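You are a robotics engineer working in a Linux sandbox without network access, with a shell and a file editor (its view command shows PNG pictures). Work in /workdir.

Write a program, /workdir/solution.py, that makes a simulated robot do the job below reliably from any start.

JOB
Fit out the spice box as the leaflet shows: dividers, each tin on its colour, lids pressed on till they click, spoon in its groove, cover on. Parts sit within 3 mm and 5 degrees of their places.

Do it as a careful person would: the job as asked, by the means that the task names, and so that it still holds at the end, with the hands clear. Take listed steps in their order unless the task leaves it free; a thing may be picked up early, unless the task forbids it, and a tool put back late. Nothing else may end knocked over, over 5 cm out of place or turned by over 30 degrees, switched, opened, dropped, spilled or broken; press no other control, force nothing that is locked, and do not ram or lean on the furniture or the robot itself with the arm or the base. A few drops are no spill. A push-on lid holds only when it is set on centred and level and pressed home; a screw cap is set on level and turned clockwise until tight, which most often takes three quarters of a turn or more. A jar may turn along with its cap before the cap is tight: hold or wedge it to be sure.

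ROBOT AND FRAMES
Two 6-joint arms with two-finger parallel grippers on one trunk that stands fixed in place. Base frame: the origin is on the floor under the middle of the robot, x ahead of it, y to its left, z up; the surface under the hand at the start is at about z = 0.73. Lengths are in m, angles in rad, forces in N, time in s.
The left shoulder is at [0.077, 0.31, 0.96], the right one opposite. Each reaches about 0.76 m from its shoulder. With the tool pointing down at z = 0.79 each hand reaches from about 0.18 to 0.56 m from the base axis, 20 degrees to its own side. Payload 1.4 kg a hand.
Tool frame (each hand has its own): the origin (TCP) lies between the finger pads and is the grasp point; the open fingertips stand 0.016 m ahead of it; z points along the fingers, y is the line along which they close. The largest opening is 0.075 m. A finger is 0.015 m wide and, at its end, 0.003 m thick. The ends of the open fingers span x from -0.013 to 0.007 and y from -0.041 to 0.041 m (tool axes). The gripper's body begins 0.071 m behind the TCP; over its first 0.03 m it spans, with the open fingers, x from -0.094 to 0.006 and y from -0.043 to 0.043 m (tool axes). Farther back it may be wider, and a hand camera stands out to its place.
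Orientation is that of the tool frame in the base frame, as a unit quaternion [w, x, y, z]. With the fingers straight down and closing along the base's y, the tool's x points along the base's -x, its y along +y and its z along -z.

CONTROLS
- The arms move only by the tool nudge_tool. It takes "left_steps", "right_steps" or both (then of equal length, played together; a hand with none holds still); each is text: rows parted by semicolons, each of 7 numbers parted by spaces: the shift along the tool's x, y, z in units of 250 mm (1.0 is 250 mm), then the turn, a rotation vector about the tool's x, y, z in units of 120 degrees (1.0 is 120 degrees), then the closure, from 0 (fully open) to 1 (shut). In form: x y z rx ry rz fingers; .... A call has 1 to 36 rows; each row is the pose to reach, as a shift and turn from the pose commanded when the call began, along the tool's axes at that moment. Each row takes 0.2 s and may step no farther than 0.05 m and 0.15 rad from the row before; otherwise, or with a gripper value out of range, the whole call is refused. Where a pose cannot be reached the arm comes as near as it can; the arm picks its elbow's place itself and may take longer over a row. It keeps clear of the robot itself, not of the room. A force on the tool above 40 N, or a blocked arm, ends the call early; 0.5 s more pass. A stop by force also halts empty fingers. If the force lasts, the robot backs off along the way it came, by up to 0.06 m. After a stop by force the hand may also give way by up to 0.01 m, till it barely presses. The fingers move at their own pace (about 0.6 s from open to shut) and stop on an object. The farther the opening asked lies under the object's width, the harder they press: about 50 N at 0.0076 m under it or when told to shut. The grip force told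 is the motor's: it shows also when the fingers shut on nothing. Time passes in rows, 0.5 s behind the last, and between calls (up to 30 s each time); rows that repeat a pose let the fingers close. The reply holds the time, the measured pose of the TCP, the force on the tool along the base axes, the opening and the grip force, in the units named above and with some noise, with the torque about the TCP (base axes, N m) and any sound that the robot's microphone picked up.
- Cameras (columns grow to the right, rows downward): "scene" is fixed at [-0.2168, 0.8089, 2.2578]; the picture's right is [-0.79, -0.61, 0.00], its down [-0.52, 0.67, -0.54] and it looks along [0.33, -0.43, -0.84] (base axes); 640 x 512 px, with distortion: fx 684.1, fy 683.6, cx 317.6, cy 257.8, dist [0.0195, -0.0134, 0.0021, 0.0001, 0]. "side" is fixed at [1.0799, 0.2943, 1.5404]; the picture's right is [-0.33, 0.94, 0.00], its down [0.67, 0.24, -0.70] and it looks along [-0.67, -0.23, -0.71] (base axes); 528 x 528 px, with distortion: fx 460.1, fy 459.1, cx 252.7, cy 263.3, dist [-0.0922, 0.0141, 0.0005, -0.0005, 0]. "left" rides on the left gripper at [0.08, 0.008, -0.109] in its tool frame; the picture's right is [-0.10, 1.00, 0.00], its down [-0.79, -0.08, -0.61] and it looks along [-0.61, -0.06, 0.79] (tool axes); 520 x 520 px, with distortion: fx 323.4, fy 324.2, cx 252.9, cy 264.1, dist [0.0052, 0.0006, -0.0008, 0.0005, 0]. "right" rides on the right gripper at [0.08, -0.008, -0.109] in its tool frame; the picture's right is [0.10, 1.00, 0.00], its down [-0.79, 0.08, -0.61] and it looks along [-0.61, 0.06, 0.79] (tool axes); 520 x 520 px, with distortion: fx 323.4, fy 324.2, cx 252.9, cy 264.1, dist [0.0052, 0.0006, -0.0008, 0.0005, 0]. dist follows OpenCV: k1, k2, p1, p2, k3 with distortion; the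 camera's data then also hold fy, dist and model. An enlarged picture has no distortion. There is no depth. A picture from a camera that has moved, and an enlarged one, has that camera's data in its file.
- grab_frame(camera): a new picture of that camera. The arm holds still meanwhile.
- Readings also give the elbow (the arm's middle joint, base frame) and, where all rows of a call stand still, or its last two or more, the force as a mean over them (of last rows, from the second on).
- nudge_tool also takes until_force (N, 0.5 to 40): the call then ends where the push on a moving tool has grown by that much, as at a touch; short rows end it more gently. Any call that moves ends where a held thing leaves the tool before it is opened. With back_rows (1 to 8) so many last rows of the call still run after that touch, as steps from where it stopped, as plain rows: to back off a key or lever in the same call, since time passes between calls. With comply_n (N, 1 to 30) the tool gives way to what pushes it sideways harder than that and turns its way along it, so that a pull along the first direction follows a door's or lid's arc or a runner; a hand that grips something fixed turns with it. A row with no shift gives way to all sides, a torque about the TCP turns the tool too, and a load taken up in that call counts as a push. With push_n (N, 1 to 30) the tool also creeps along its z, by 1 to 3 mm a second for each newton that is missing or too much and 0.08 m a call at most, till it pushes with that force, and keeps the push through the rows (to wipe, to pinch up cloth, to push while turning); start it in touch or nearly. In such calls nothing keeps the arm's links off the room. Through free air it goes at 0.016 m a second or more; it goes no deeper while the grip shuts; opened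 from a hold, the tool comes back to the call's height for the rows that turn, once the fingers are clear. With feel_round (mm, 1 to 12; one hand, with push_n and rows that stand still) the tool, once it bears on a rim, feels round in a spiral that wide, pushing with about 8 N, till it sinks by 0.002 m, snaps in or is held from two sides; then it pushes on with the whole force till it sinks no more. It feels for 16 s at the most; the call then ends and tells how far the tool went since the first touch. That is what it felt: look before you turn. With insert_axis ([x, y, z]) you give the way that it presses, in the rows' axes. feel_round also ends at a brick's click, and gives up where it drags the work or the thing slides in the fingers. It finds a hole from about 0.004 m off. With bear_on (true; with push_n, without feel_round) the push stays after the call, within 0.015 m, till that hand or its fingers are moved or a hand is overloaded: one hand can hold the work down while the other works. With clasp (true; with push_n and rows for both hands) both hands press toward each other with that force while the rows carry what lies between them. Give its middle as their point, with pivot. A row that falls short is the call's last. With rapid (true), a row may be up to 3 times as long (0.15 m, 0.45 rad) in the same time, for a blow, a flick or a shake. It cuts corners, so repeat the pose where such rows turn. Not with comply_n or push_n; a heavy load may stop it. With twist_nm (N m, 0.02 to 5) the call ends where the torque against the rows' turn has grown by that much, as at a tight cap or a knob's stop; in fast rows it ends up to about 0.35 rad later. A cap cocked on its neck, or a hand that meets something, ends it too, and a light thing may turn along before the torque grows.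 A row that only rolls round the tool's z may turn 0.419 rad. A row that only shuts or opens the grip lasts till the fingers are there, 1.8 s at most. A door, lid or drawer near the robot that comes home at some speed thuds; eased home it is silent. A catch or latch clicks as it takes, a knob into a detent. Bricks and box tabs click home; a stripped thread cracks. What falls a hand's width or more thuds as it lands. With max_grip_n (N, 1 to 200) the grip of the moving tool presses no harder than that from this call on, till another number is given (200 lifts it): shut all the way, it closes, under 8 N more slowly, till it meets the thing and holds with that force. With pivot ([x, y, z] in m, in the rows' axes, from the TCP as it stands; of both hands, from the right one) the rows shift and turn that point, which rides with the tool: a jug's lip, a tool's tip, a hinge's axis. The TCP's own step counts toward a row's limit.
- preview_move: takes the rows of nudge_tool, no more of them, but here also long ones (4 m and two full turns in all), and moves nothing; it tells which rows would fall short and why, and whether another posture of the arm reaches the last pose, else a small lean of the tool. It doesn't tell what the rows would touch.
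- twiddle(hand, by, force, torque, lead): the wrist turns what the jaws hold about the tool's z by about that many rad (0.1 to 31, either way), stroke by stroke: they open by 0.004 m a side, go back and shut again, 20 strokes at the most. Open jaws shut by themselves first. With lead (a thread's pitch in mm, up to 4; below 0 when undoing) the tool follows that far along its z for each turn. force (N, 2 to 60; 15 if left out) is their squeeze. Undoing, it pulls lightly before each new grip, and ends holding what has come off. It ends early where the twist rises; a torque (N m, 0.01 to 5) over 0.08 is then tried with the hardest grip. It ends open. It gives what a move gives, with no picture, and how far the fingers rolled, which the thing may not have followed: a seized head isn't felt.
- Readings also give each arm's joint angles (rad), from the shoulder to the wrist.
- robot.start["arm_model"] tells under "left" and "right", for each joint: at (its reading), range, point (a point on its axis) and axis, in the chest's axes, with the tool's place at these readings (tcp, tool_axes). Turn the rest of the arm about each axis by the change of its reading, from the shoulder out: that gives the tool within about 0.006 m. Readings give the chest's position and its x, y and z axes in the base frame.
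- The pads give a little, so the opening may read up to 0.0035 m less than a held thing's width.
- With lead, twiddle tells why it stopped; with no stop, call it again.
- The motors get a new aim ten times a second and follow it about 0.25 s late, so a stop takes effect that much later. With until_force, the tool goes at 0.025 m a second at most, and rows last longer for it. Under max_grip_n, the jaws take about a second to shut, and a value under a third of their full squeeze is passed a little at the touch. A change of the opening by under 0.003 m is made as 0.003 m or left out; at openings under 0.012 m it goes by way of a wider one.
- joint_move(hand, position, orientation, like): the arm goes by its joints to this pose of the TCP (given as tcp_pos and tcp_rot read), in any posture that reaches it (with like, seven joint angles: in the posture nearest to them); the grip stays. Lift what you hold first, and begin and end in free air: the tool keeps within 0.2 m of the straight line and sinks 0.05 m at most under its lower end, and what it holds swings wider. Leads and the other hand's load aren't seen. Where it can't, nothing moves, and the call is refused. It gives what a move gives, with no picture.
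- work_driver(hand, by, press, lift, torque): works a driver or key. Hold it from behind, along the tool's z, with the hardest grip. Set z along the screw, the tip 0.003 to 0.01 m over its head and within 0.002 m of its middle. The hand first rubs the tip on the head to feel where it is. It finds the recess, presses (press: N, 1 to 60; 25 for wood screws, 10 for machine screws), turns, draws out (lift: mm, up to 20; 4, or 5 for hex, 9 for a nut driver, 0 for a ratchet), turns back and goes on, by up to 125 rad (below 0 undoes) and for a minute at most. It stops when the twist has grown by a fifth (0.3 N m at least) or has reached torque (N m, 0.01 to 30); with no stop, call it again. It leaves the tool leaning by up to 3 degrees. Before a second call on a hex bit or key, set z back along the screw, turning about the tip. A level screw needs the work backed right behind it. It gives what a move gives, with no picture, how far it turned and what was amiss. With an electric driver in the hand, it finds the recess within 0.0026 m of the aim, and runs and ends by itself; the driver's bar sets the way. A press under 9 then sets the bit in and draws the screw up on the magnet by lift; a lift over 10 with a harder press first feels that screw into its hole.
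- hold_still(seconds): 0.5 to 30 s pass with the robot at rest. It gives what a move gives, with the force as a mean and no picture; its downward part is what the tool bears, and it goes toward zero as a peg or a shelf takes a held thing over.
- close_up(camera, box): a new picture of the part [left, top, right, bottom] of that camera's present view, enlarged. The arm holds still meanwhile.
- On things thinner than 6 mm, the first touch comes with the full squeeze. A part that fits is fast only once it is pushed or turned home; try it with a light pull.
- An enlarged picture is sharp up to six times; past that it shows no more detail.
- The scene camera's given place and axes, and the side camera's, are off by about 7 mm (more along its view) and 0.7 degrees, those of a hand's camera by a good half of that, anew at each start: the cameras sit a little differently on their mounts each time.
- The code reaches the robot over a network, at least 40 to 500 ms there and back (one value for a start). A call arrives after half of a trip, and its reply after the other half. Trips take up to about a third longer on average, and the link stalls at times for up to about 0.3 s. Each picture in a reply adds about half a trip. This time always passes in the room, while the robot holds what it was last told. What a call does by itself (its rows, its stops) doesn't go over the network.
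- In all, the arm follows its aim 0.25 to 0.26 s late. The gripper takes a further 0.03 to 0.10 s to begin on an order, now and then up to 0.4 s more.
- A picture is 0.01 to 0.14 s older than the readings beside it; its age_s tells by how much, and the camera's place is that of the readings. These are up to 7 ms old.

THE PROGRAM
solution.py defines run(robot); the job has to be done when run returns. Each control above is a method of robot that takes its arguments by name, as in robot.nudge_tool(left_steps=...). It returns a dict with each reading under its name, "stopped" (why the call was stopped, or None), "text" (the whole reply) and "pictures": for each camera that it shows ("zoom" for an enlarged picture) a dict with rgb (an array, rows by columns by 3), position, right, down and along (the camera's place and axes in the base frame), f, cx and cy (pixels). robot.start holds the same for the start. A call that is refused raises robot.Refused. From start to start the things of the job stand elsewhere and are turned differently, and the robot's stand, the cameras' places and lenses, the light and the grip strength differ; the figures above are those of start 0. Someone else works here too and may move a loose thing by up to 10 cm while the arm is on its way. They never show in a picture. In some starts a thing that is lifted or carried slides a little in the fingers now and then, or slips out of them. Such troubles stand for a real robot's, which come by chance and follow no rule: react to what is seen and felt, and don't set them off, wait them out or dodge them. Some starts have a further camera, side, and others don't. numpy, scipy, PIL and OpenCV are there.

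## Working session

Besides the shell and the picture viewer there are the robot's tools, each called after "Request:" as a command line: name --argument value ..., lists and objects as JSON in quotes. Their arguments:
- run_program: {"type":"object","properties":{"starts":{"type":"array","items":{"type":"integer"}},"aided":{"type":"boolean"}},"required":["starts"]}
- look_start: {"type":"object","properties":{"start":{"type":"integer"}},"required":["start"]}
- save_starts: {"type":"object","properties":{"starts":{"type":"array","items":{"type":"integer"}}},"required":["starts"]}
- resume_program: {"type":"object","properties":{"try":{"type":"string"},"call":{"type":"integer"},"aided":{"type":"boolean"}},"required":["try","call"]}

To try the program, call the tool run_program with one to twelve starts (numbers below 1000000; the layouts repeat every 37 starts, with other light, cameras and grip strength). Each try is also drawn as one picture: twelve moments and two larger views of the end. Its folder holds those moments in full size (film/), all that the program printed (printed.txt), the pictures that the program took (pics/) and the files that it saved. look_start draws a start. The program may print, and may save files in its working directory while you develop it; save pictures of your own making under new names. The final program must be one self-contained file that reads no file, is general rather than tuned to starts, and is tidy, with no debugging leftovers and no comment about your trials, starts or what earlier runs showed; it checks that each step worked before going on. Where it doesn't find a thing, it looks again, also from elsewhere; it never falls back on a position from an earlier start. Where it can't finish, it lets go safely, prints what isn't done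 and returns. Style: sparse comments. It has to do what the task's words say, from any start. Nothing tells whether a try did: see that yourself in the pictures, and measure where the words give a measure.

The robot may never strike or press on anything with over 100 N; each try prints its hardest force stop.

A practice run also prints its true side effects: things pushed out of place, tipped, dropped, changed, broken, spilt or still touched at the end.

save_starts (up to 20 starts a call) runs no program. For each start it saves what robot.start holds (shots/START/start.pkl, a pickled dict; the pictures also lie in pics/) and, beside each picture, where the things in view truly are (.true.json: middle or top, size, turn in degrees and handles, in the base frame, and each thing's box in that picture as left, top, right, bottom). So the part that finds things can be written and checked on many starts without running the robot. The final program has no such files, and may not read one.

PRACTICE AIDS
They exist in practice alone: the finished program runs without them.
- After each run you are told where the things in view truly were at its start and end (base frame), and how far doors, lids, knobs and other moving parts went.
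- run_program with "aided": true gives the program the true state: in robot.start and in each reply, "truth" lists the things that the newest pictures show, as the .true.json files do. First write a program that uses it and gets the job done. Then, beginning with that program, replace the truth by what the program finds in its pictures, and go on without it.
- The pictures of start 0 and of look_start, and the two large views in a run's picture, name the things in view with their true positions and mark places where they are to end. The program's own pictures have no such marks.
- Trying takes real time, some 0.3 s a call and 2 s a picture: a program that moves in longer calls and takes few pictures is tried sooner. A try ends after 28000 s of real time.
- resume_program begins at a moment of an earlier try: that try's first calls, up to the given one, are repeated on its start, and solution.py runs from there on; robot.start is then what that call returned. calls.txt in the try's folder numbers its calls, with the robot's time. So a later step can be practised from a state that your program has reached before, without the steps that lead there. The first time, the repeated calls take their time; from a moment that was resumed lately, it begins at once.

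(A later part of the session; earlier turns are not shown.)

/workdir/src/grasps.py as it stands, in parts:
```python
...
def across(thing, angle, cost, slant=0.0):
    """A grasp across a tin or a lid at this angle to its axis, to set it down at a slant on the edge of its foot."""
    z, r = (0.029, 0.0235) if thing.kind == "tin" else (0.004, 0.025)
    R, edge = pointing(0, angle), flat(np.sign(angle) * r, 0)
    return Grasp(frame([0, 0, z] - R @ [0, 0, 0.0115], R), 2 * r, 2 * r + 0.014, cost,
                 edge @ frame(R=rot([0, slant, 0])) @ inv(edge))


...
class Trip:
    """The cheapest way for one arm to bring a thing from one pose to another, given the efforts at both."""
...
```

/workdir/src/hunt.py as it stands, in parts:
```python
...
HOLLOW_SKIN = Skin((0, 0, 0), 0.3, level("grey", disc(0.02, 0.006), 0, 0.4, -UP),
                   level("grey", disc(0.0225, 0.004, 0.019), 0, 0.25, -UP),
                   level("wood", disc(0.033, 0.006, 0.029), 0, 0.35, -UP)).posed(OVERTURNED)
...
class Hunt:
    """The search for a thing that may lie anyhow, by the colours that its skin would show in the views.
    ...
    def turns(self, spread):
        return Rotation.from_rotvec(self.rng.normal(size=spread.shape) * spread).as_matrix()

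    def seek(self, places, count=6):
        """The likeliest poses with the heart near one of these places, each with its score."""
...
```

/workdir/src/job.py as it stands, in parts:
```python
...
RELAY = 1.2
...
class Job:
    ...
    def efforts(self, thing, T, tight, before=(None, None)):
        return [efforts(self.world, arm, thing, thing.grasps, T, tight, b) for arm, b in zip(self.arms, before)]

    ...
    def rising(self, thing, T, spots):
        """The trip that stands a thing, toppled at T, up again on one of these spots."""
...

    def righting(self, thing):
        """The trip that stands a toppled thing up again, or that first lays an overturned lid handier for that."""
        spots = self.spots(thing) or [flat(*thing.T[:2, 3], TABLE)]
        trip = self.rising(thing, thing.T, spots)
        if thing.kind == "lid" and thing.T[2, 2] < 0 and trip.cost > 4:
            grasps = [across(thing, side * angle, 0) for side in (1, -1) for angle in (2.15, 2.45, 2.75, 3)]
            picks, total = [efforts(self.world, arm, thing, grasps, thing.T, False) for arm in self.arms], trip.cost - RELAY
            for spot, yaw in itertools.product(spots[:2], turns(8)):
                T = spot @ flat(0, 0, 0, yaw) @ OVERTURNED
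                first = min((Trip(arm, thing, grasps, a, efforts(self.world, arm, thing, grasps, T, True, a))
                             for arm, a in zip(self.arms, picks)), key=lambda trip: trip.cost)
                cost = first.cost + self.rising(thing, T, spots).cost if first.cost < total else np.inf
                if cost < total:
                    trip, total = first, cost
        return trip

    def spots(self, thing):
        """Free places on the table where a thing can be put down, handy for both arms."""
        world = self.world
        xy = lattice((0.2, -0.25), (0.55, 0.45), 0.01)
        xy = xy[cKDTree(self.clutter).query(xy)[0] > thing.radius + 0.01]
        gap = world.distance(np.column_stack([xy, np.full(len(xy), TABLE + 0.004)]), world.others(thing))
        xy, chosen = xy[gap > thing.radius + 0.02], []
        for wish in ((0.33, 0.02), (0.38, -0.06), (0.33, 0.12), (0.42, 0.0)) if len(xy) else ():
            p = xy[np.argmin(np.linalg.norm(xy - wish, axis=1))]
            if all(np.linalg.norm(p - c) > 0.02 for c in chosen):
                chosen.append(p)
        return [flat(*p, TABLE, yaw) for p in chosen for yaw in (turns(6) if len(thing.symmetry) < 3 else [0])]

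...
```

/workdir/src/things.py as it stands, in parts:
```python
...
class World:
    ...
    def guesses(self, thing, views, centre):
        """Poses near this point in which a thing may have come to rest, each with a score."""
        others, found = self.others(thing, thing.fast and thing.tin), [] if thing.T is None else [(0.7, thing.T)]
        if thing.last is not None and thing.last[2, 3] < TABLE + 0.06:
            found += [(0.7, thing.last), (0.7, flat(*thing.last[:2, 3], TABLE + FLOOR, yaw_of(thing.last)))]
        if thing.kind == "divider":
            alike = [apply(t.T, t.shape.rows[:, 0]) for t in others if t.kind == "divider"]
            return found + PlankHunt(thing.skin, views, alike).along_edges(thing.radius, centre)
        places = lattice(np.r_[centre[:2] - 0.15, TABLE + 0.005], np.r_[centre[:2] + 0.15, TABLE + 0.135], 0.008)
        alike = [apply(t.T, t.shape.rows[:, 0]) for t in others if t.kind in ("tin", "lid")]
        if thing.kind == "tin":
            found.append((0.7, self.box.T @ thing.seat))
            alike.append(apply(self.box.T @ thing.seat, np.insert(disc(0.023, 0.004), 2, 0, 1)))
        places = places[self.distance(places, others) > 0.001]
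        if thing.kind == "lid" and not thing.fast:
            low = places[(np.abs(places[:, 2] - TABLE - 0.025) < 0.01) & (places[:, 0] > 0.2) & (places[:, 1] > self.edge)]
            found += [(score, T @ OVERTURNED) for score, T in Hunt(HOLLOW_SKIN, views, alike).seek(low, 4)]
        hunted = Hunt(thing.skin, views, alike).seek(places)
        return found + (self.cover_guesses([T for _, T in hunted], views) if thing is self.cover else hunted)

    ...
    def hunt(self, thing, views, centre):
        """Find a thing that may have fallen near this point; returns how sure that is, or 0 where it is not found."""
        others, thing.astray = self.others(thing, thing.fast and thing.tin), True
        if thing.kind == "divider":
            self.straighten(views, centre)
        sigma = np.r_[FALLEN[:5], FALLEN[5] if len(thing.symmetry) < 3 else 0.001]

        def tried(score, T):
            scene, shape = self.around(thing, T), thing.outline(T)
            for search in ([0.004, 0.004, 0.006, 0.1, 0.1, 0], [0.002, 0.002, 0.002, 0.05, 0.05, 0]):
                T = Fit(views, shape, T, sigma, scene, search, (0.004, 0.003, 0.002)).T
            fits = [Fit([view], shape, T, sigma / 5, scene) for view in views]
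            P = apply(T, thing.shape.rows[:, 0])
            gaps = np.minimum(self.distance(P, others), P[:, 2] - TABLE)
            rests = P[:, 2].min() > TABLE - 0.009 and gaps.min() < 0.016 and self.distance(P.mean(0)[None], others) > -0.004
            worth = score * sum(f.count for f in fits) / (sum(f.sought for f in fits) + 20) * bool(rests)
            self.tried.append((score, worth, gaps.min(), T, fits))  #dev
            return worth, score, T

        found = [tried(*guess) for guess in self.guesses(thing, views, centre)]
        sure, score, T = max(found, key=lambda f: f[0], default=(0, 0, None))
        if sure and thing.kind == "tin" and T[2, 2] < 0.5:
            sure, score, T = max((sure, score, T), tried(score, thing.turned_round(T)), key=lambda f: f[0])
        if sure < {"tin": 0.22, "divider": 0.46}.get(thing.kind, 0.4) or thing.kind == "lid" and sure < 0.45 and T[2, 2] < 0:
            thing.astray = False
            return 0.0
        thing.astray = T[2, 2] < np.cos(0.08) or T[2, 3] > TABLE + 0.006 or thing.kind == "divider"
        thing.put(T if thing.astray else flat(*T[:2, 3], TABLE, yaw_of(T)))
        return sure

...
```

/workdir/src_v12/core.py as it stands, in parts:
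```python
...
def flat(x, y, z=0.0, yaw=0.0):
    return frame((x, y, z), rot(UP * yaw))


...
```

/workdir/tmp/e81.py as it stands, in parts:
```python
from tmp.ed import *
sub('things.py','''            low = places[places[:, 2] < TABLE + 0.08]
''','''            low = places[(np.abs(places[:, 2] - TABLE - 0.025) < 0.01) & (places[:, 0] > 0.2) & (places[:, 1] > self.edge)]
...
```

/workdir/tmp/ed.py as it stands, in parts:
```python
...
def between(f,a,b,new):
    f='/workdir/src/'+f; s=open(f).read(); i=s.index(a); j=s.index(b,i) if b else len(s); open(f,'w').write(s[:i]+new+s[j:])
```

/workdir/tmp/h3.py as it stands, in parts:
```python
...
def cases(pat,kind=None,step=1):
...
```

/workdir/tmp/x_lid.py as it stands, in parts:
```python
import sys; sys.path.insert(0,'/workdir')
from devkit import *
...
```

Request:
run_program --starts '[181,182,184,185,186,188]'

```text
start 181: the program ran to its end; ended at 178 s after 74 calls; force stops 0; side effects: none; picture: runs/073_start181/film.png
truly, at the start (base frame, m): spice box middle [0.409, 0.168, 0.749], turned 89.0 degrees; long divider middle [0.326, 0.378, 0.749], turned -91.0 degrees; short divider middle [0.292, 0.379, 0.749], turned -91.0 degrees; short divider middle [0.258, 0.379, 0.749], turned -91.0 degrees; cardamom tin middle [0.36, -0.098, 0.751], turned -146.0 degrees; ginger tin middle [0.317, -0.011, 0.751], turned 0.0 degrees; cinnamon tin middle [0.29, -0.212, 0.751], turned -168.0 degrees; cloves tin middle [0.254, -0.1, 0.751], turned 131.0 degrees; pepper tin middle [0.301, -0.31, 0.751], turned -100.0 degrees; fennel tin middle [0.422, -0.013, 0.751], turned 180.0 degrees; steel spice spoon middle [0.242, 0.203, 0.733], turned -76.0 degrees; spice box cover middle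 [0.481, 0.415, 0.768], turned 88.0 degrees; tin lid middle [0.378, -0.252, 0.742], turned 105.0 degrees; tin lid middle [0.514, -0.124, 0.742], turned -31.0 degrees; tin lid middle [0.483, -0.328, 0.742], turned -8.0 degrees; tin lid middle [0.502, 0.017, 0.742], turned -102.0 degrees
truly, at the end (base frame, m): spice box middle [0.409, 0.168, 0.749], turned 89.0 degrees; long divider middle [0.326, 0.378, 0.749], turned -91.0 degrees; short divider middle [0.292, 0.379, 0.749], turned -91.0 degrees; short divider middle [0.258, 0.379, 0.749], turned -91.0 degrees; cardamom tin middle [0.36, -0.098, 0.751], turned -146.0 degrees; ginger tin middle [0.317, -0.011, 0.751], turned 0.0 degrees; cinnamon tin middle [0.29, -0.212, 0.751], turned -168.0 degrees; cloves tin middle [0.254, -0.1, 0.751], turned 131.0 degrees; pepper tin middle [0.301, -0.31, 0.751], turned -100.0 degrees; fennel tin middle [0.422, -0.013, 0.751], turned 180.0 degrees; steel spice spoon middle [0.242, 0.203, 0.733], turned -76.0 degrees; spice box cover middle [0.481, 0.415, 0.768], turned 88.0 degrees; tin lid middle [0.639, -0.087, 0.742], turned 145.0 degrees; tin lid middle [0.61, -0.02, 0.742], turned 82.0 degrees; tin lid middle [0.483, -0.328, 0.742], turned -8.0 degrees; tin lid middle [0.502, 0.017, 0.742], turned -102.0 degrees
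S@41 found tilt 0 F@57 
found tilt 0 F@73

start 182: the program ran to its end; ended at 355 s after 123 calls; force stops 0; side effects: none; picture: runs/073_start182/film.png
truly, at the start (base frame, m): spice box middle [0.477, 0.09, 0.749], turned -90.0 degrees; long divider middle [0.398, 0.344, 0.749], turned -77.0 degrees; short divider middle [0.365, 0.336, 0.749], turned -77.0 degrees; short divider middle [0.332, 0.328, 0.749], turned -77.0 degrees; cardamom tin middle [0.441, -0.392, 0.751], turned -137.0 degrees; ginger tin middle [0.402, -0.114, 0.751], turned 28.0 degrees; cinnamon tin middle [0.331, -0.364, 0.751], turned -6.0 degrees; cloves tin middle [0.553, -0.41, 0.751], turned 116.0 degrees; pepper tin middle [0.32, -0.064, 0.751], turned 142.0 degrees; fennel tin middle [0.488, -0.117, 0.751], turned -33.0 degrees; steel spice spoon middle [0.317, 0.02, 0.737], turned 8.0 degrees; spice box cover middle [0.53, 0.368, 0.768], turned -89.0 degrees; tin lid middle [0.402, -0.205, 0.742], turned 75.0 degrees; tin lid middle [0.469, -0.302, 0.742], turned -142.0 degrees; tin lid middle [0.599, -0.246, 0.742], turned -5.0 degrees; tin lid middle [0.618, 0.028, 0.742], turned 0.0 degrees
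truly, at the end (base frame, m): spice box middle [0.477, 0.09, 0.749], turned -90.0 degrees; long divider middle [0.398, 0.344, 0.749], turned -77.0 degrees; short divider middle [0.365, 0.336, 0.749], turned -77.0 degrees; short divider middle [0.332, 0.329, 0.749], turned -77.0 degrees; cardamom tin middle [0.441, -0.392, 0.751], turned -137.0 degrees; ginger tin middle [0.402, -0.114, 0.751], turned 28.0 degrees; cinnamon tin middle [0.331, -0.364, 0.751], turned -6.0 degrees; cloves tin middle [0.553, -0.41, 0.751], turned 116.0 degrees; pepper tin middle [0.32, -0.064, 0.751], turned 142.0 degrees; fennel tin middle [0.488, -0.117, 0.751], turned -33.0 degrees; steel spice spoon middle [0.317, 0.02, 0.737], turned 8.0 degrees; spice box cover middle [0.53, 0.368, 0.768], turned -89.0 degrees; tin lid middle [0.367, 0.253, 0.742], turned 166.0 degrees; tin lid middle [0.469, -0.302, 0.742], turned -142.0 degrees; tin lid middle [0.599, -0.246, 0.742], turned -5.0 degrees; tin lid middle [0.618, 0.028, 0.742], turned 0.0 degrees
S@41 found tilt 0 F@62 
found tilt 178 F@85 refound 143 refound 0

start 184: the program ran to its end; ended at 238 s after 94 calls; force stops 0; side effects: none; picture: runs/073_start184/film.png
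truly, at the start (base frame, m): spice box middle [0.516, 0.166, 0.749], turned -4.0 degrees; long divider middle [0.387, 0.418, 0.749], turned -67.0 degrees; short divider middle [0.356, 0.404, 0.749], turned -67.0 degrees; short divider middle [0.325, 0.39, 0.749], turned -67.0 degrees; cardamom tin middle [0.333, 0.037, 0.751], turned 170.0 degrees; ginger tin middle [0.509, -0.164, 0.751], turned 177.0 degrees; cinnamon tin middle [0.384, -0.178, 0.751], turned 129.0 degrees; cloves tin middle [0.582, -0.134, 0.751], turned -75.0 degrees; pepper tin middle [0.469, -0.327, 0.751], turned -147.0 degrees; fennel tin middle [0.327, -0.089, 0.751], turned 5.0 degrees; steel spice spoon middle [0.383, 0.225, 0.733], turned -88.0 degrees; spice box cover middle [0.543, 0.439, 0.768], turned -90.0 degrees; tin lid middle [0.508, 0.016, 0.742], turned -125.0 degrees; tin lid middle [0.299, -0.172, 0.742], turned 34.0 degrees; tin lid middle [0.414, -0.086, 0.742], turned 28.0 degrees; tin lid middle [0.683, -0.228, 0.742], turned -96.0 degrees
truly, at the end (base frame, m): spice box middle [0.516, 0.166, 0.749], turned -4.0 degrees; long divider middle [0.387, 0.418, 0.749], turned -67.0 degrees; short divider middle [0.356, 0.404, 0.749], turned -67.0 degrees; short divider middle [0.325, 0.39, 0.749], turned -67.0 degrees; cardamom tin middle [0.333, 0.037, 0.751], turned 170.0 degrees; ginger tin middle [0.509, -0.164, 0.751], turned 177.0 degrees; cinnamon tin middle [0.384, -0.178, 0.751], turned 129.0 degrees; cloves tin middle [0.582, -0.134, 0.751], turned -75.0 degrees; pepper tin middle [0.469, -0.327, 0.751], turned -147.0 degrees; fennel tin middle [0.327, -0.089, 0.751], turned 5.0 degrees; steel spice spoon middle [0.383, 0.225, 0.733], turned -88.0 degrees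; spice box cover middle [0.543, 0.439, 0.768], turned -90.0 degrees; tin lid middle [0.508, 0.016, 0.742], turned -125.0 degrees; tin lid middle [0.634, -0.213, 0.745], turned 103.0 degrees; tin lid middle [0.309, 0.217, 0.742], turned -173.0 degrees; tin lid middle [0.684, -0.228, 0.742], turned -97.0 degrees
S@41 found tilt 140 F@59 refound 0 
found tilt 8 F@93

start 185: the program ran to its end; ended at 313 s after 112 calls; force stops 0; side effects: none; picture: runs/073_start185/film.png
truly, at the start (base frame, m): spice box middle [0.515, 0.132, 0.749], turned -97.0 degrees; long divider middle [0.387, 0.411, 0.749], turned -75.0 degrees; short divider middle [0.355, 0.402, 0.749], turned -75.0 degrees; short divider middle [0.322, 0.393, 0.749], turned -75.0 degrees; cardamom tin middle [0.441, -0.034, 0.751], turned -157.0 degrees; ginger tin middle [0.277, -0.081, 0.751], turned -19.0 degrees; cinnamon tin middle [0.477, -0.177, 0.751], turned -102.0 degrees; cloves tin middle [0.352, -0.193, 0.751], turned 137.0 degrees; pepper tin middle [0.421, -0.284, 0.751], turned -115.0 degrees; fennel tin middle [0.362, -0.037, 0.751], turned 23.0 degrees; steel spice spoon middle [0.339, 0.245, 0.733], turned 124.0 degrees; spice box cover middle [0.528, 0.369, 0.768], turned -88.0 degrees; tin lid middle [0.555, -0.028, 0.742], turned 154.0 degrees; tin lid middle [0.39, -0.114, 0.742], turned -167.0 degrees; tin lid middle [0.335, -0.327, 0.742], turned -169.0 degrees; tin lid middle [0.687, -0.237, 0.742], turned -78.0 degrees
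truly, at the end (base frame, m): spice box middle [0.515, 0.132, 0.749], turned -97.0 degrees; long divider middle [0.387, 0.411, 0.749], turned -75.0 degrees; short divider middle [0.355, 0.402, 0.749], turned -75.0 degrees; short divider middle [0.322, 0.393, 0.749], turned -75.0 degrees; cardamom tin middle [0.441, -0.034, 0.751], turned -157.0 degrees; ginger tin middle [0.277, -0.081, 0.751], turned -19.0 degrees; cinnamon tin middle [0.477, -0.177, 0.751], turned -102.0 degrees; cloves tin middle [0.352, -0.193, 0.751], turned 137.0 degrees; pepper tin middle [0.421, -0.284, 0.751], turned -115.0 degrees; fennel tin middle [0.362, -0.037, 0.751], turned 23.0 degrees; steel spice spoon middle [0.339, 0.245, 0.733], turned 124.0 degrees; spice box cover middle [0.528, 0.369, 0.768], turned -88.0 degrees; tin lid middle [0.317, 0.028, 0.742], turned -23.0 degrees; tin lid middle [0.671, -0.042, 0.742], turned -129.0 degrees; tin lid middle [0.335, -0.327, 0.742], turned -169.0 degrees; tin lid middle [0.687, -0.237, 0.742], turned -78.0 degrees
S@41 found tilt 0 F@57 
found tilt 179 F@74 refound 142 refound 0

start 186: the program ran to its end; ended at 203 s after 78 calls; force stops 0; side effects: none; picture: runs/073_start186/film.png
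truly, at the start (base frame, m): spice box middle [0.448, 0.074, 0.749], turned -177.0 degrees; long divider middle [0.336, 0.344, 0.749], turned -87.0 degrees; short divider middle [0.302, 0.342, 0.749], turned -87.0 degrees; short divider middle [0.268, 0.34, 0.749], turned -87.0 degrees; cardamom tin middle [0.376, -0.207, 0.751], turned -11.0 degrees; ginger tin middle [0.472, -0.19, 0.751], turned 28.0 degrees; cinnamon tin middle [0.281, -0.232, 0.751], turned -40.0 degrees; cloves tin middle [0.364, -0.342, 0.751], turned -94.0 degrees; pepper tin middle [0.29, -0.15, 0.751], turned -70.0 degrees; fennel tin middle [0.368, -0.069, 0.751], turned -44.0 degrees; steel spice spoon middle [0.293, 0.036, 0.744], turned -90.0 degrees; spice box cover middle [0.465, 0.409, 0.768], turned -92.0 degrees; tin lid middle [0.462, -0.07, 0.742], turned -87.0 degrees; tin lid middle [0.266, -0.371, 0.742], turned -5.0 degrees; tin lid middle [0.457, -0.362, 0.742], turned -34.0 degrees; tin lid middle [0.534, -0.099, 0.742], turned -85.0 degrees
truly, at the end (base frame, m): spice box middle [0.448, 0.074, 0.749], turned -177.0 degrees; long divider middle [0.336, 0.344, 0.749], turned -87.0 degrees; short divider middle [0.302, 0.342, 0.749], turned -87.0 degrees; short divider middle [0.268, 0.34, 0.749], turned -87.0 degrees; cardamom tin middle [0.376, -0.207, 0.751], turned -11.0 degrees; ginger tin middle [0.472, -0.19, 0.751], turned 28.0 degrees; cinnamon tin middle [0.281, -0.232, 0.751], turned -40.0 degrees; cloves tin middle [0.364, -0.342, 0.751], turned -94.0 degrees; pepper tin middle [0.29, -0.15, 0.751], turned -70.0 degrees; fennel tin middle [0.368, -0.069, 0.751], turned -44.0 degrees; steel spice spoon middle [0.293, 0.036, 0.744], turned -90.0 degrees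; spice box cover middle [0.465, 0.409, 0.768], turned -92.0 degrees; tin lid middle [0.68, -0.247, 0.742], turned -41.0 degrees; tin lid middle [0.266, -0.371, 0.742], turned -5.0 degrees; tin lid middle [0.457, -0.362, 0.742], turned -34.0 degrees; tin lid middle [0.318, 0.115, 0.742], turned -59.0 degrees
S@41 found tilt 0 F@56 
found tilt 0 F@77

start 188: the program ran to its end; ended at 191 s after 76 calls; force stops 0; side effects: none; picture: runs/073_start188/film.png
truly, at the start (base frame, m): spice box middle [0.477, 0.09, 0.749], turned -90.0 degrees; long divider middle [0.389, 0.352, 0.749], turned -81.0 degrees; short divider middle [0.356, 0.347, 0.749], turned -81.0 degrees; short divider middle [0.322, 0.342, 0.749], turned -81.0 degrees; cardamom tin middle [0.448, -0.384, 0.751], turned -5.0 degrees; ginger tin middle [0.326, -0.01, 0.751], turned -125.0 degrees; cinnamon tin middle [0.435, -0.19, 0.751], turned 177.0 degrees; cloves tin middle [0.312, -0.254, 0.751], turned -123.0 degrees; pepper tin middle [0.381, -0.107, 0.751], turned -37.0 degrees; fennel tin middle [0.463, -0.259, 0.751], turned 92.0 degrees; steel spice spoon middle [0.486, -0.057, 0.733], turned 163.0 degrees; spice box cover middle [0.551, 0.431, 0.768], turned -178.0 degrees; tin lid middle [0.338, -0.38, 0.742], turned -9.0 degrees; tin lid middle [0.54, -0.2, 0.742], turned -116.0 degrees; tin lid middle [0.532, -0.352, 0.742], turned -12.0 degrees; tin lid middle [0.599, -0.091, 0.742], turned -86.0 degrees
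truly, at the end (base frame, m): spice box middle [0.477, 0.09, 0.749], turned -90.0 degrees; long divider middle [0.389, 0.352, 0.749], turned -81.0 degrees; short divider middle [0.356, 0.347, 0.749], turned -81.0 degrees; short divider middle [0.322, 0.342, 0.749], turned -81.0 degrees; cardamom tin middle [0.448, -0.384, 0.751], turned -5.0 degrees; ginger tin middle [0.326, -0.01, 0.751], turned -125.0 degrees; cinnamon tin middle [0.435, -0.19, 0.751], turned 177.0 degrees; cloves tin middle [0.312, -0.254, 0.751], turned -123.0 degrees; pepper tin middle [0.381, -0.107, 0.751], turned -37.0 degrees; fennel tin middle [0.463, -0.259, 0.751], turned 92.0 degrees; steel spice spoon middle [0.486, -0.057, 0.733], turned 163.0 degrees; spice box cover middle [0.551, 0.431, 0.768], turned -178.0 degrees; tin lid middle [0.338, -0.38, 0.742], turned -9.0 degrees; tin lid middle [0.336, 0.187, 0.742], turned 38.0 degrees; tin lid middle [0.532, -0.352, 0.742], turned -12.0 degrees; tin lid middle [0.599, -0.091, 0.742], turned -86.0 degrees
S@41 found tilt 142 F@58 refound 0 
no pick
```

```bash
cd /workdir && cat > tmp/e84.py <<'EOF'
from tmp.ed import *
between('job.py','    def righting(self, thing):','    def spots(self','''    def righting(self, thing):
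        """The trip that stands a toppled thing up again, or that first lays an overturned lid handier for that."""
        spots = self.spots(thing) or [flat(*thing.T[:2, 3], TABLE)]
        trip = self.rising(thing, thing.T, spots)
        if thing.kind == "lid" and thing.T[2, 2] < 0 and trip.cost > 4:
            grasps = [across(thing, side * angle, 0) for side in (1, -1) for angle in (2.15, 2.45, 2.75, 3)]
            picks = [efforts(self.world, arm, thing, grasps, thing.T, False) for arm in self.arms]
            total = trip.cost - RELAY
            for spot, yaw in itertools.product(spots[:2], turns(8)):
                T = spot @ flat(0, 0, 0, yaw) @ OVERTURNED
                first = min((Trip(arm, thing, grasps, a, efforts(self.world, arm, thing, grasps, T, True, a))
                             for arm, a in zip(self.arms, picks)), key=lambda trip: trip.cost)
                cost = first.cost + self.rising(thing, T, spots).cost if first.cost < total else np.inf
                if cost < total:
                    trip, total = first, cost
        return trip

''')
sub('things.py','''        if sure < {"tin": 0.22, "divider": 0.46}.get(thing.kind, 0.4) or thing.kind == "lid" and sure < 0.45 and T[2, 2] < 0:
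''','''        overturned = sure and thing.kind == "lid" and T[2, 2] < 0
        if sure < {"tin": 0.22, "divider": 0.46}.get(thing.kind, 0.45 if overturned else 0.4):
''')
sub('things.py','''            low = places[(np.abs(places[:, 2] - TABLE - 0.025) < 0.01) & (places[:, 0] > 0.2) & (places[:, 1] > self.edge)]
''','''            x, y, z = places.T
            low = places[(x > 0.2) & (y > self.edge) & (np.abs(z - TABLE - 0.025) < 0.01)]
''')
EOF
./py tmp/e84.py && sed -n '/def seek/,/return self.refine/p' src/hunt.py | head -5; ./py - <<'EOF'
import sys; sys.path.insert(0,'/workdir')
from tmp.h3 import *
for d,c,W,th,V,centre,tr in cases('073_start188','lid'):
    try:
        print(len(Hunt(HOLLOW_SKIN,V,[]).seek(np.zeros((0,3)),4)))
    except Exception as e: print('empty ->',repr(e))
    break
EOF
```

```text
    def seek(self, places, count=6):
        """The likeliest poses with the heart near one of these places, each with its score."""
        like, seen = self.look("any", places[:, None])
        places = places[np.argsort(-like * np.minimum(seen, 2))[:300]]
        found = []
0
```

```bash
cd /workdir && ./py build.py && cp final.py solution.py && cp final.py tmp/final_v5.py && rm -rf src_v13 && cp -r src src_v13 && diff tmp/final_v4.py final.py; grep -n "open(\|pickle\|devkit\|truth\|print(" solution.py; ./py -m pyflakes solution.py 2>&1 | head; cat tmp/v068.py | head -50
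```

```text
2744 lines; longest 129
290c290
<                 "above slope": (UP, slope), "below slope": (slope, out)}[face]
---
>                 "hollow": (-UP, -out), "above slope": (UP, slope), "below slope": (slope, out)}[face]
475a476
>     "grey": (0.01, -0.02, -0.1, 0.08, 0.12, 0.9),
523a525,526
> # How a lid lies on its knob and its rim.
> OVERTURNED = frame([0, 0, 0.0225], rot([0, 2.447, 0]))
634c637
< def lid_shape():
---
> def lid_shape(overturned=False):
636,638c639,645
<     s.ring(0.02505, 0.00835, rim=WARMER, crease=-LIGHTER, n=80)
<     s.ring(0.00705, 0.0233, rim=LIGHTER, n=24)
<     s.walls.append((0.00715, 0.018, 0.023, LIGHTER))
---
>     s.ring(0.02505, 0.00835, rim=ANY if overturned else WARMER, crease=-LIGHTER, n=80)
>     if overturned:
>         s.ring(0.025, 0, rim=ANY, face="foot", n=80)
>         s.ring(0.0229, -0.0001, crease=-LIGHTER, rim=-LIGHTER, face="hollow", n=80)
>     else:
>         s.ring(0.00705, 0.0233, rim=LIGHTER, n=24)
>         s.walls.append((0.00715, 0.018, 0.023, LIGHTER))
838a846,849
>     def posed(self, T):
>         groups = [(material, apply(T, P), N @ T[:3, :3].T, weight) for material, P, N, weight in self.groups]
>         return Skin(apply(T, self.heart), self.tumble, *groups)
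> 
863a875,877
> HOLLOW_SKIN = Skin((0, 0, 0), 0.3, level("grey", disc(0.02, 0.006), 0, 0.4, -UP),
>                    level("grey", disc(0.0225, 0.004, 0.019), 0, 0.25, -UP),
>                    level("wood", disc(0.033, 0.006, 0.029), 0, 0.35, -UP)).posed(OVERTURNED)
1036a1051,1052
>         if self.kind == "lid" and T[2, 2] < 0:
>             return lid_shape(True)
1209c1225,1230
<         hunted = Hunt(thing.skin, views, alike).seek(places[self.distance(places, others) > 0.001])
---
>         places = places[self.distance(places, others) > 0.001]
>         if thing.kind == "lid" and not thing.fast:
>             x, y, z = places.T
>             low = places[(x > 0.2) & (y > self.edge) & (np.abs(z - TABLE - 0.025) < 0.01)]
>             found += [(score, T @ OVERTURNED) for score, T in Hunt(HOLLOW_SKIN, views, alike).seek(low, 4)]
>         hunted = Hunt(thing.skin, views, alike).seek(places)
1246c1267,1268
<         if sure < {"tin": 0.22, "divider": 0.46}.get(thing.kind, 0.4):
---
>         overturned = sure and thing.kind == "lid" and T[2, 2] < 0
>         if sure < {"tin": 0.22, "divider": 0.46}.get(thing.kind, 0.45 if overturned else 0.4):
1670c1692
< LEANS = np.radians(np.arange(-30, 56, 5))
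---
> LEANS = np.radians(np.arange(-45, 56, 5))
1700c1722
<         return [pinch(x, 0.004, 0, lean, 0.005, 0.019, 25 * abs(x - best) + 4 * lean ** 2) for lean in LEANS[2:-4]
---
>         return [pinch(x, 0.004, 0, lean, 0.005, 0.019, 25 * abs(x - best) + 4 * lean ** 2) for lean in LEANS[5:-4]
1707c1729
<         ways = itertools.product(np.arange(-0.035, 0.02, 0.01), turns(2), LEANS[:-3])
---
>         ways = itertools.product(np.arange(-0.035, 0.02, 0.01), turns(2), LEANS[3:-3])
1709c1731,1739
<     return [pinch(0, 0.0555, yaw, lean, 0.0224, 0.045, 4 * lean ** 2) for yaw in turns(18) for lean in LEANS[3:-4]]
---
>     return [pinch(0, 0.0555, yaw, lean, 0.0224, 0.045, 4 * lean ** 2) for yaw in turns(18) for lean in LEANS[6:-4]]
> 
> 
> def across(thing, angle, cost, slant=0.0):
>     """A grasp across a tin or a lid at this angle to its axis, to set it down at a slant on the edge of its foot."""
>     z, r = (0.029, 0.0235) if thing.kind == "tin" else (0.004, 0.025)
>     R, edge = pointing(0, angle), flat(np.sign(angle) * r, 0)
>     return Grasp(frame([0, 0, z] - R @ [0, 0, 0.0115], R), 2 * r, 2 * r + 0.014, cost,
>                  edge @ frame(R=rot([0, slant, 0])) @ inv(edge))
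1713,1720c1743,1746
<     """Grasps across a tin or a lid that has toppled; let go at a slant on the edge of its foot, it rocks upright."""
<     z, r, most = (0.029, 0.0235, 0.55) if thing.kind == "tin" else (0.004, 0.025, 0.85)
<     grasps = []
<     for side, lean, slant in itertools.product((1, -1), (0.2, 0.5, 0.7, 0.85), (0.5 * most, most)):
<         R, edge = pointing(0, side * (lean + slant)), flat(side * r, 0)
<         grasps.append(Grasp(frame([0, 0, z] - R @ [0, 0, 0.0115], R), 2 * r, 2 * r + 0.014, slant + lean ** 2,
<                             edge @ frame(R=rot([0, side * slant, 0])) @ inv(edge)))
<     return grasps
---
>     """Grasps for a tin or a lid that has toppled; let go at a slant, it rocks upright."""
>     slants = (0.275, 0.55) if thing.kind == "tin" else (0.425, 0.85, 1.05)
>     return [across(thing, side * (lean + slant), slant + lean ** 2, side * slant)
>             for side, lean, slant in itertools.product((1, -1), (0.2, 0.5, 0.7, 0.85), slants)]
2087,2088c2113,2114
<     def righting(self, thing):
<         """The trip that stands a toppled thing up again on the table."""
---
>     def rising(self, thing, T, spots):
>         """The trip that stands a thing, toppled at T, up again on one of these spots."""
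2091c2117
<             picks = efforts(self.world, arm, thing, grasps, thing.T, False)
---
>             picks = efforts(self.world, arm, thing, grasps, T, False)
2093c2119
<                       for spot in self.spots(thing) or [flat(*thing.T[:2, 3], TABLE)]]
---
>                       for spot in spots]
2095a2122,2138
>     def righting(self, thing):
>         """The trip that stands a toppled thing up again, or that first lays an overturned lid handier for that."""
>         spots = self.spots(thing) or [flat(*thing.T[:2, 3], TABLE)]
>         trip = self.rising(thing, thing.T, spots)
>         if thing.kind == "lid" and thing.T[2, 2] < 0 and trip.cost > 4:
>             grasps = [across(thing, side * angle, 0) for side in (1, -1) for angle in (2.15, 2.45, 2.75, 3)]
>             picks = [efforts(self.world, arm, thing, grasps, thing.T, False) for arm in self.arms]
>             total = trip.cost - RELAY
>             for spot, yaw in itertools.product(spots[:2], turns(8)):
>                 T = spot @ flat(0, 0, 0, yaw) @ OVERTURNED
>                 first = min((Trip(arm, thing, grasps, a, efforts(self.world, arm, thing, grasps, T, True, a))
>                              for arm, a in zip(self.arms, picks)), key=lambda trip: trip.cost)
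>                 cost = first.cost + self.rising(thing, T, spots).cost if first.cost < total else np.inf
>                 if cost < total:
>                     trip, total = first, cost
>         return trip
> 
2282a2326,2327
>         if thing.T[2, 2] < 0:
>             return self.world.lose(thing)
2740:        print(f"Stopped: {trouble}.")
2744:    print("Not done: " + ", ".join(left) + "." if left else "The spice box is fitted out and covered.")
python3.13: No module named pyflakes
import numpy as np
D={
166:((531,117,-2),[(473,169),(532,166),(593,164),(471,108),(531,107),(591,103)],(529,57,-2),(530,116)),
167:((370,101,-82),[(409,166),(418,108),(427,48),(350,160),(359,100),(367,41)],(310,93,-82),(369,102)),
168:((506,156,-91),[(555,215),(554,155),(554,95),(495,217),(493,156),(494,96)],(444,156,-91),(505,155)),
169:((387,134,-147),[(463,128),(412,94),(363,61),(430,177),(379,144),(330,112)],(354,185,-147),(387,135)),
170:((427,140,-90),[(475,201),(474,140),(473,81),(414,200),(414,140),(416,82)],(367,141,-90),(426,141)),
171:((498,80,88),[(448,22),(450,83),(452,144),(508,20),(511,81),(514,141)],(559,78,88),(499,79)),
172:((460,73,-84),[(502,137),(507,77),(512,19),(442,132),(447,72),(453,11)],(400,67,-84),(459,74)),
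173:((355,135,-90),[(404,195),(403,137),(403,75),(343,196),(344,136),(344,77)],(295,136,-90),(354,136)),
174:((415,149,-76),[(446,219),(461,160),(477,102),(388,205),(404,147),(418,89)],(356,134,-76),(414,149)),
175:((477,140,-90),[(525,200),(525,139),(525,80),(466,200),(466,140),(465,80)],(416,140,-90),(476,141)),
176:((358,148,-87),[(404,211),(407,151),(409,92),(343,208),(346,148),(352,88)],(299,146,-86),(357,149)),
177:((448,150,-94),[(501,207),(498,148),(492,87),(441,212),(438,152),(431,91)],(387,155,-94),(447,151)),
}
exec(open('tmp/v062.py').read().split('}\n')[1].split('for k,(b,t,s,c) in D.items():\n    a=np.radians(b[2]);R=np.array([[np.cos(a),-np.sin(a)],[np.sin(a),np.cos(a)]])\n    print(k,[None if q is None else tuple')[0])
```

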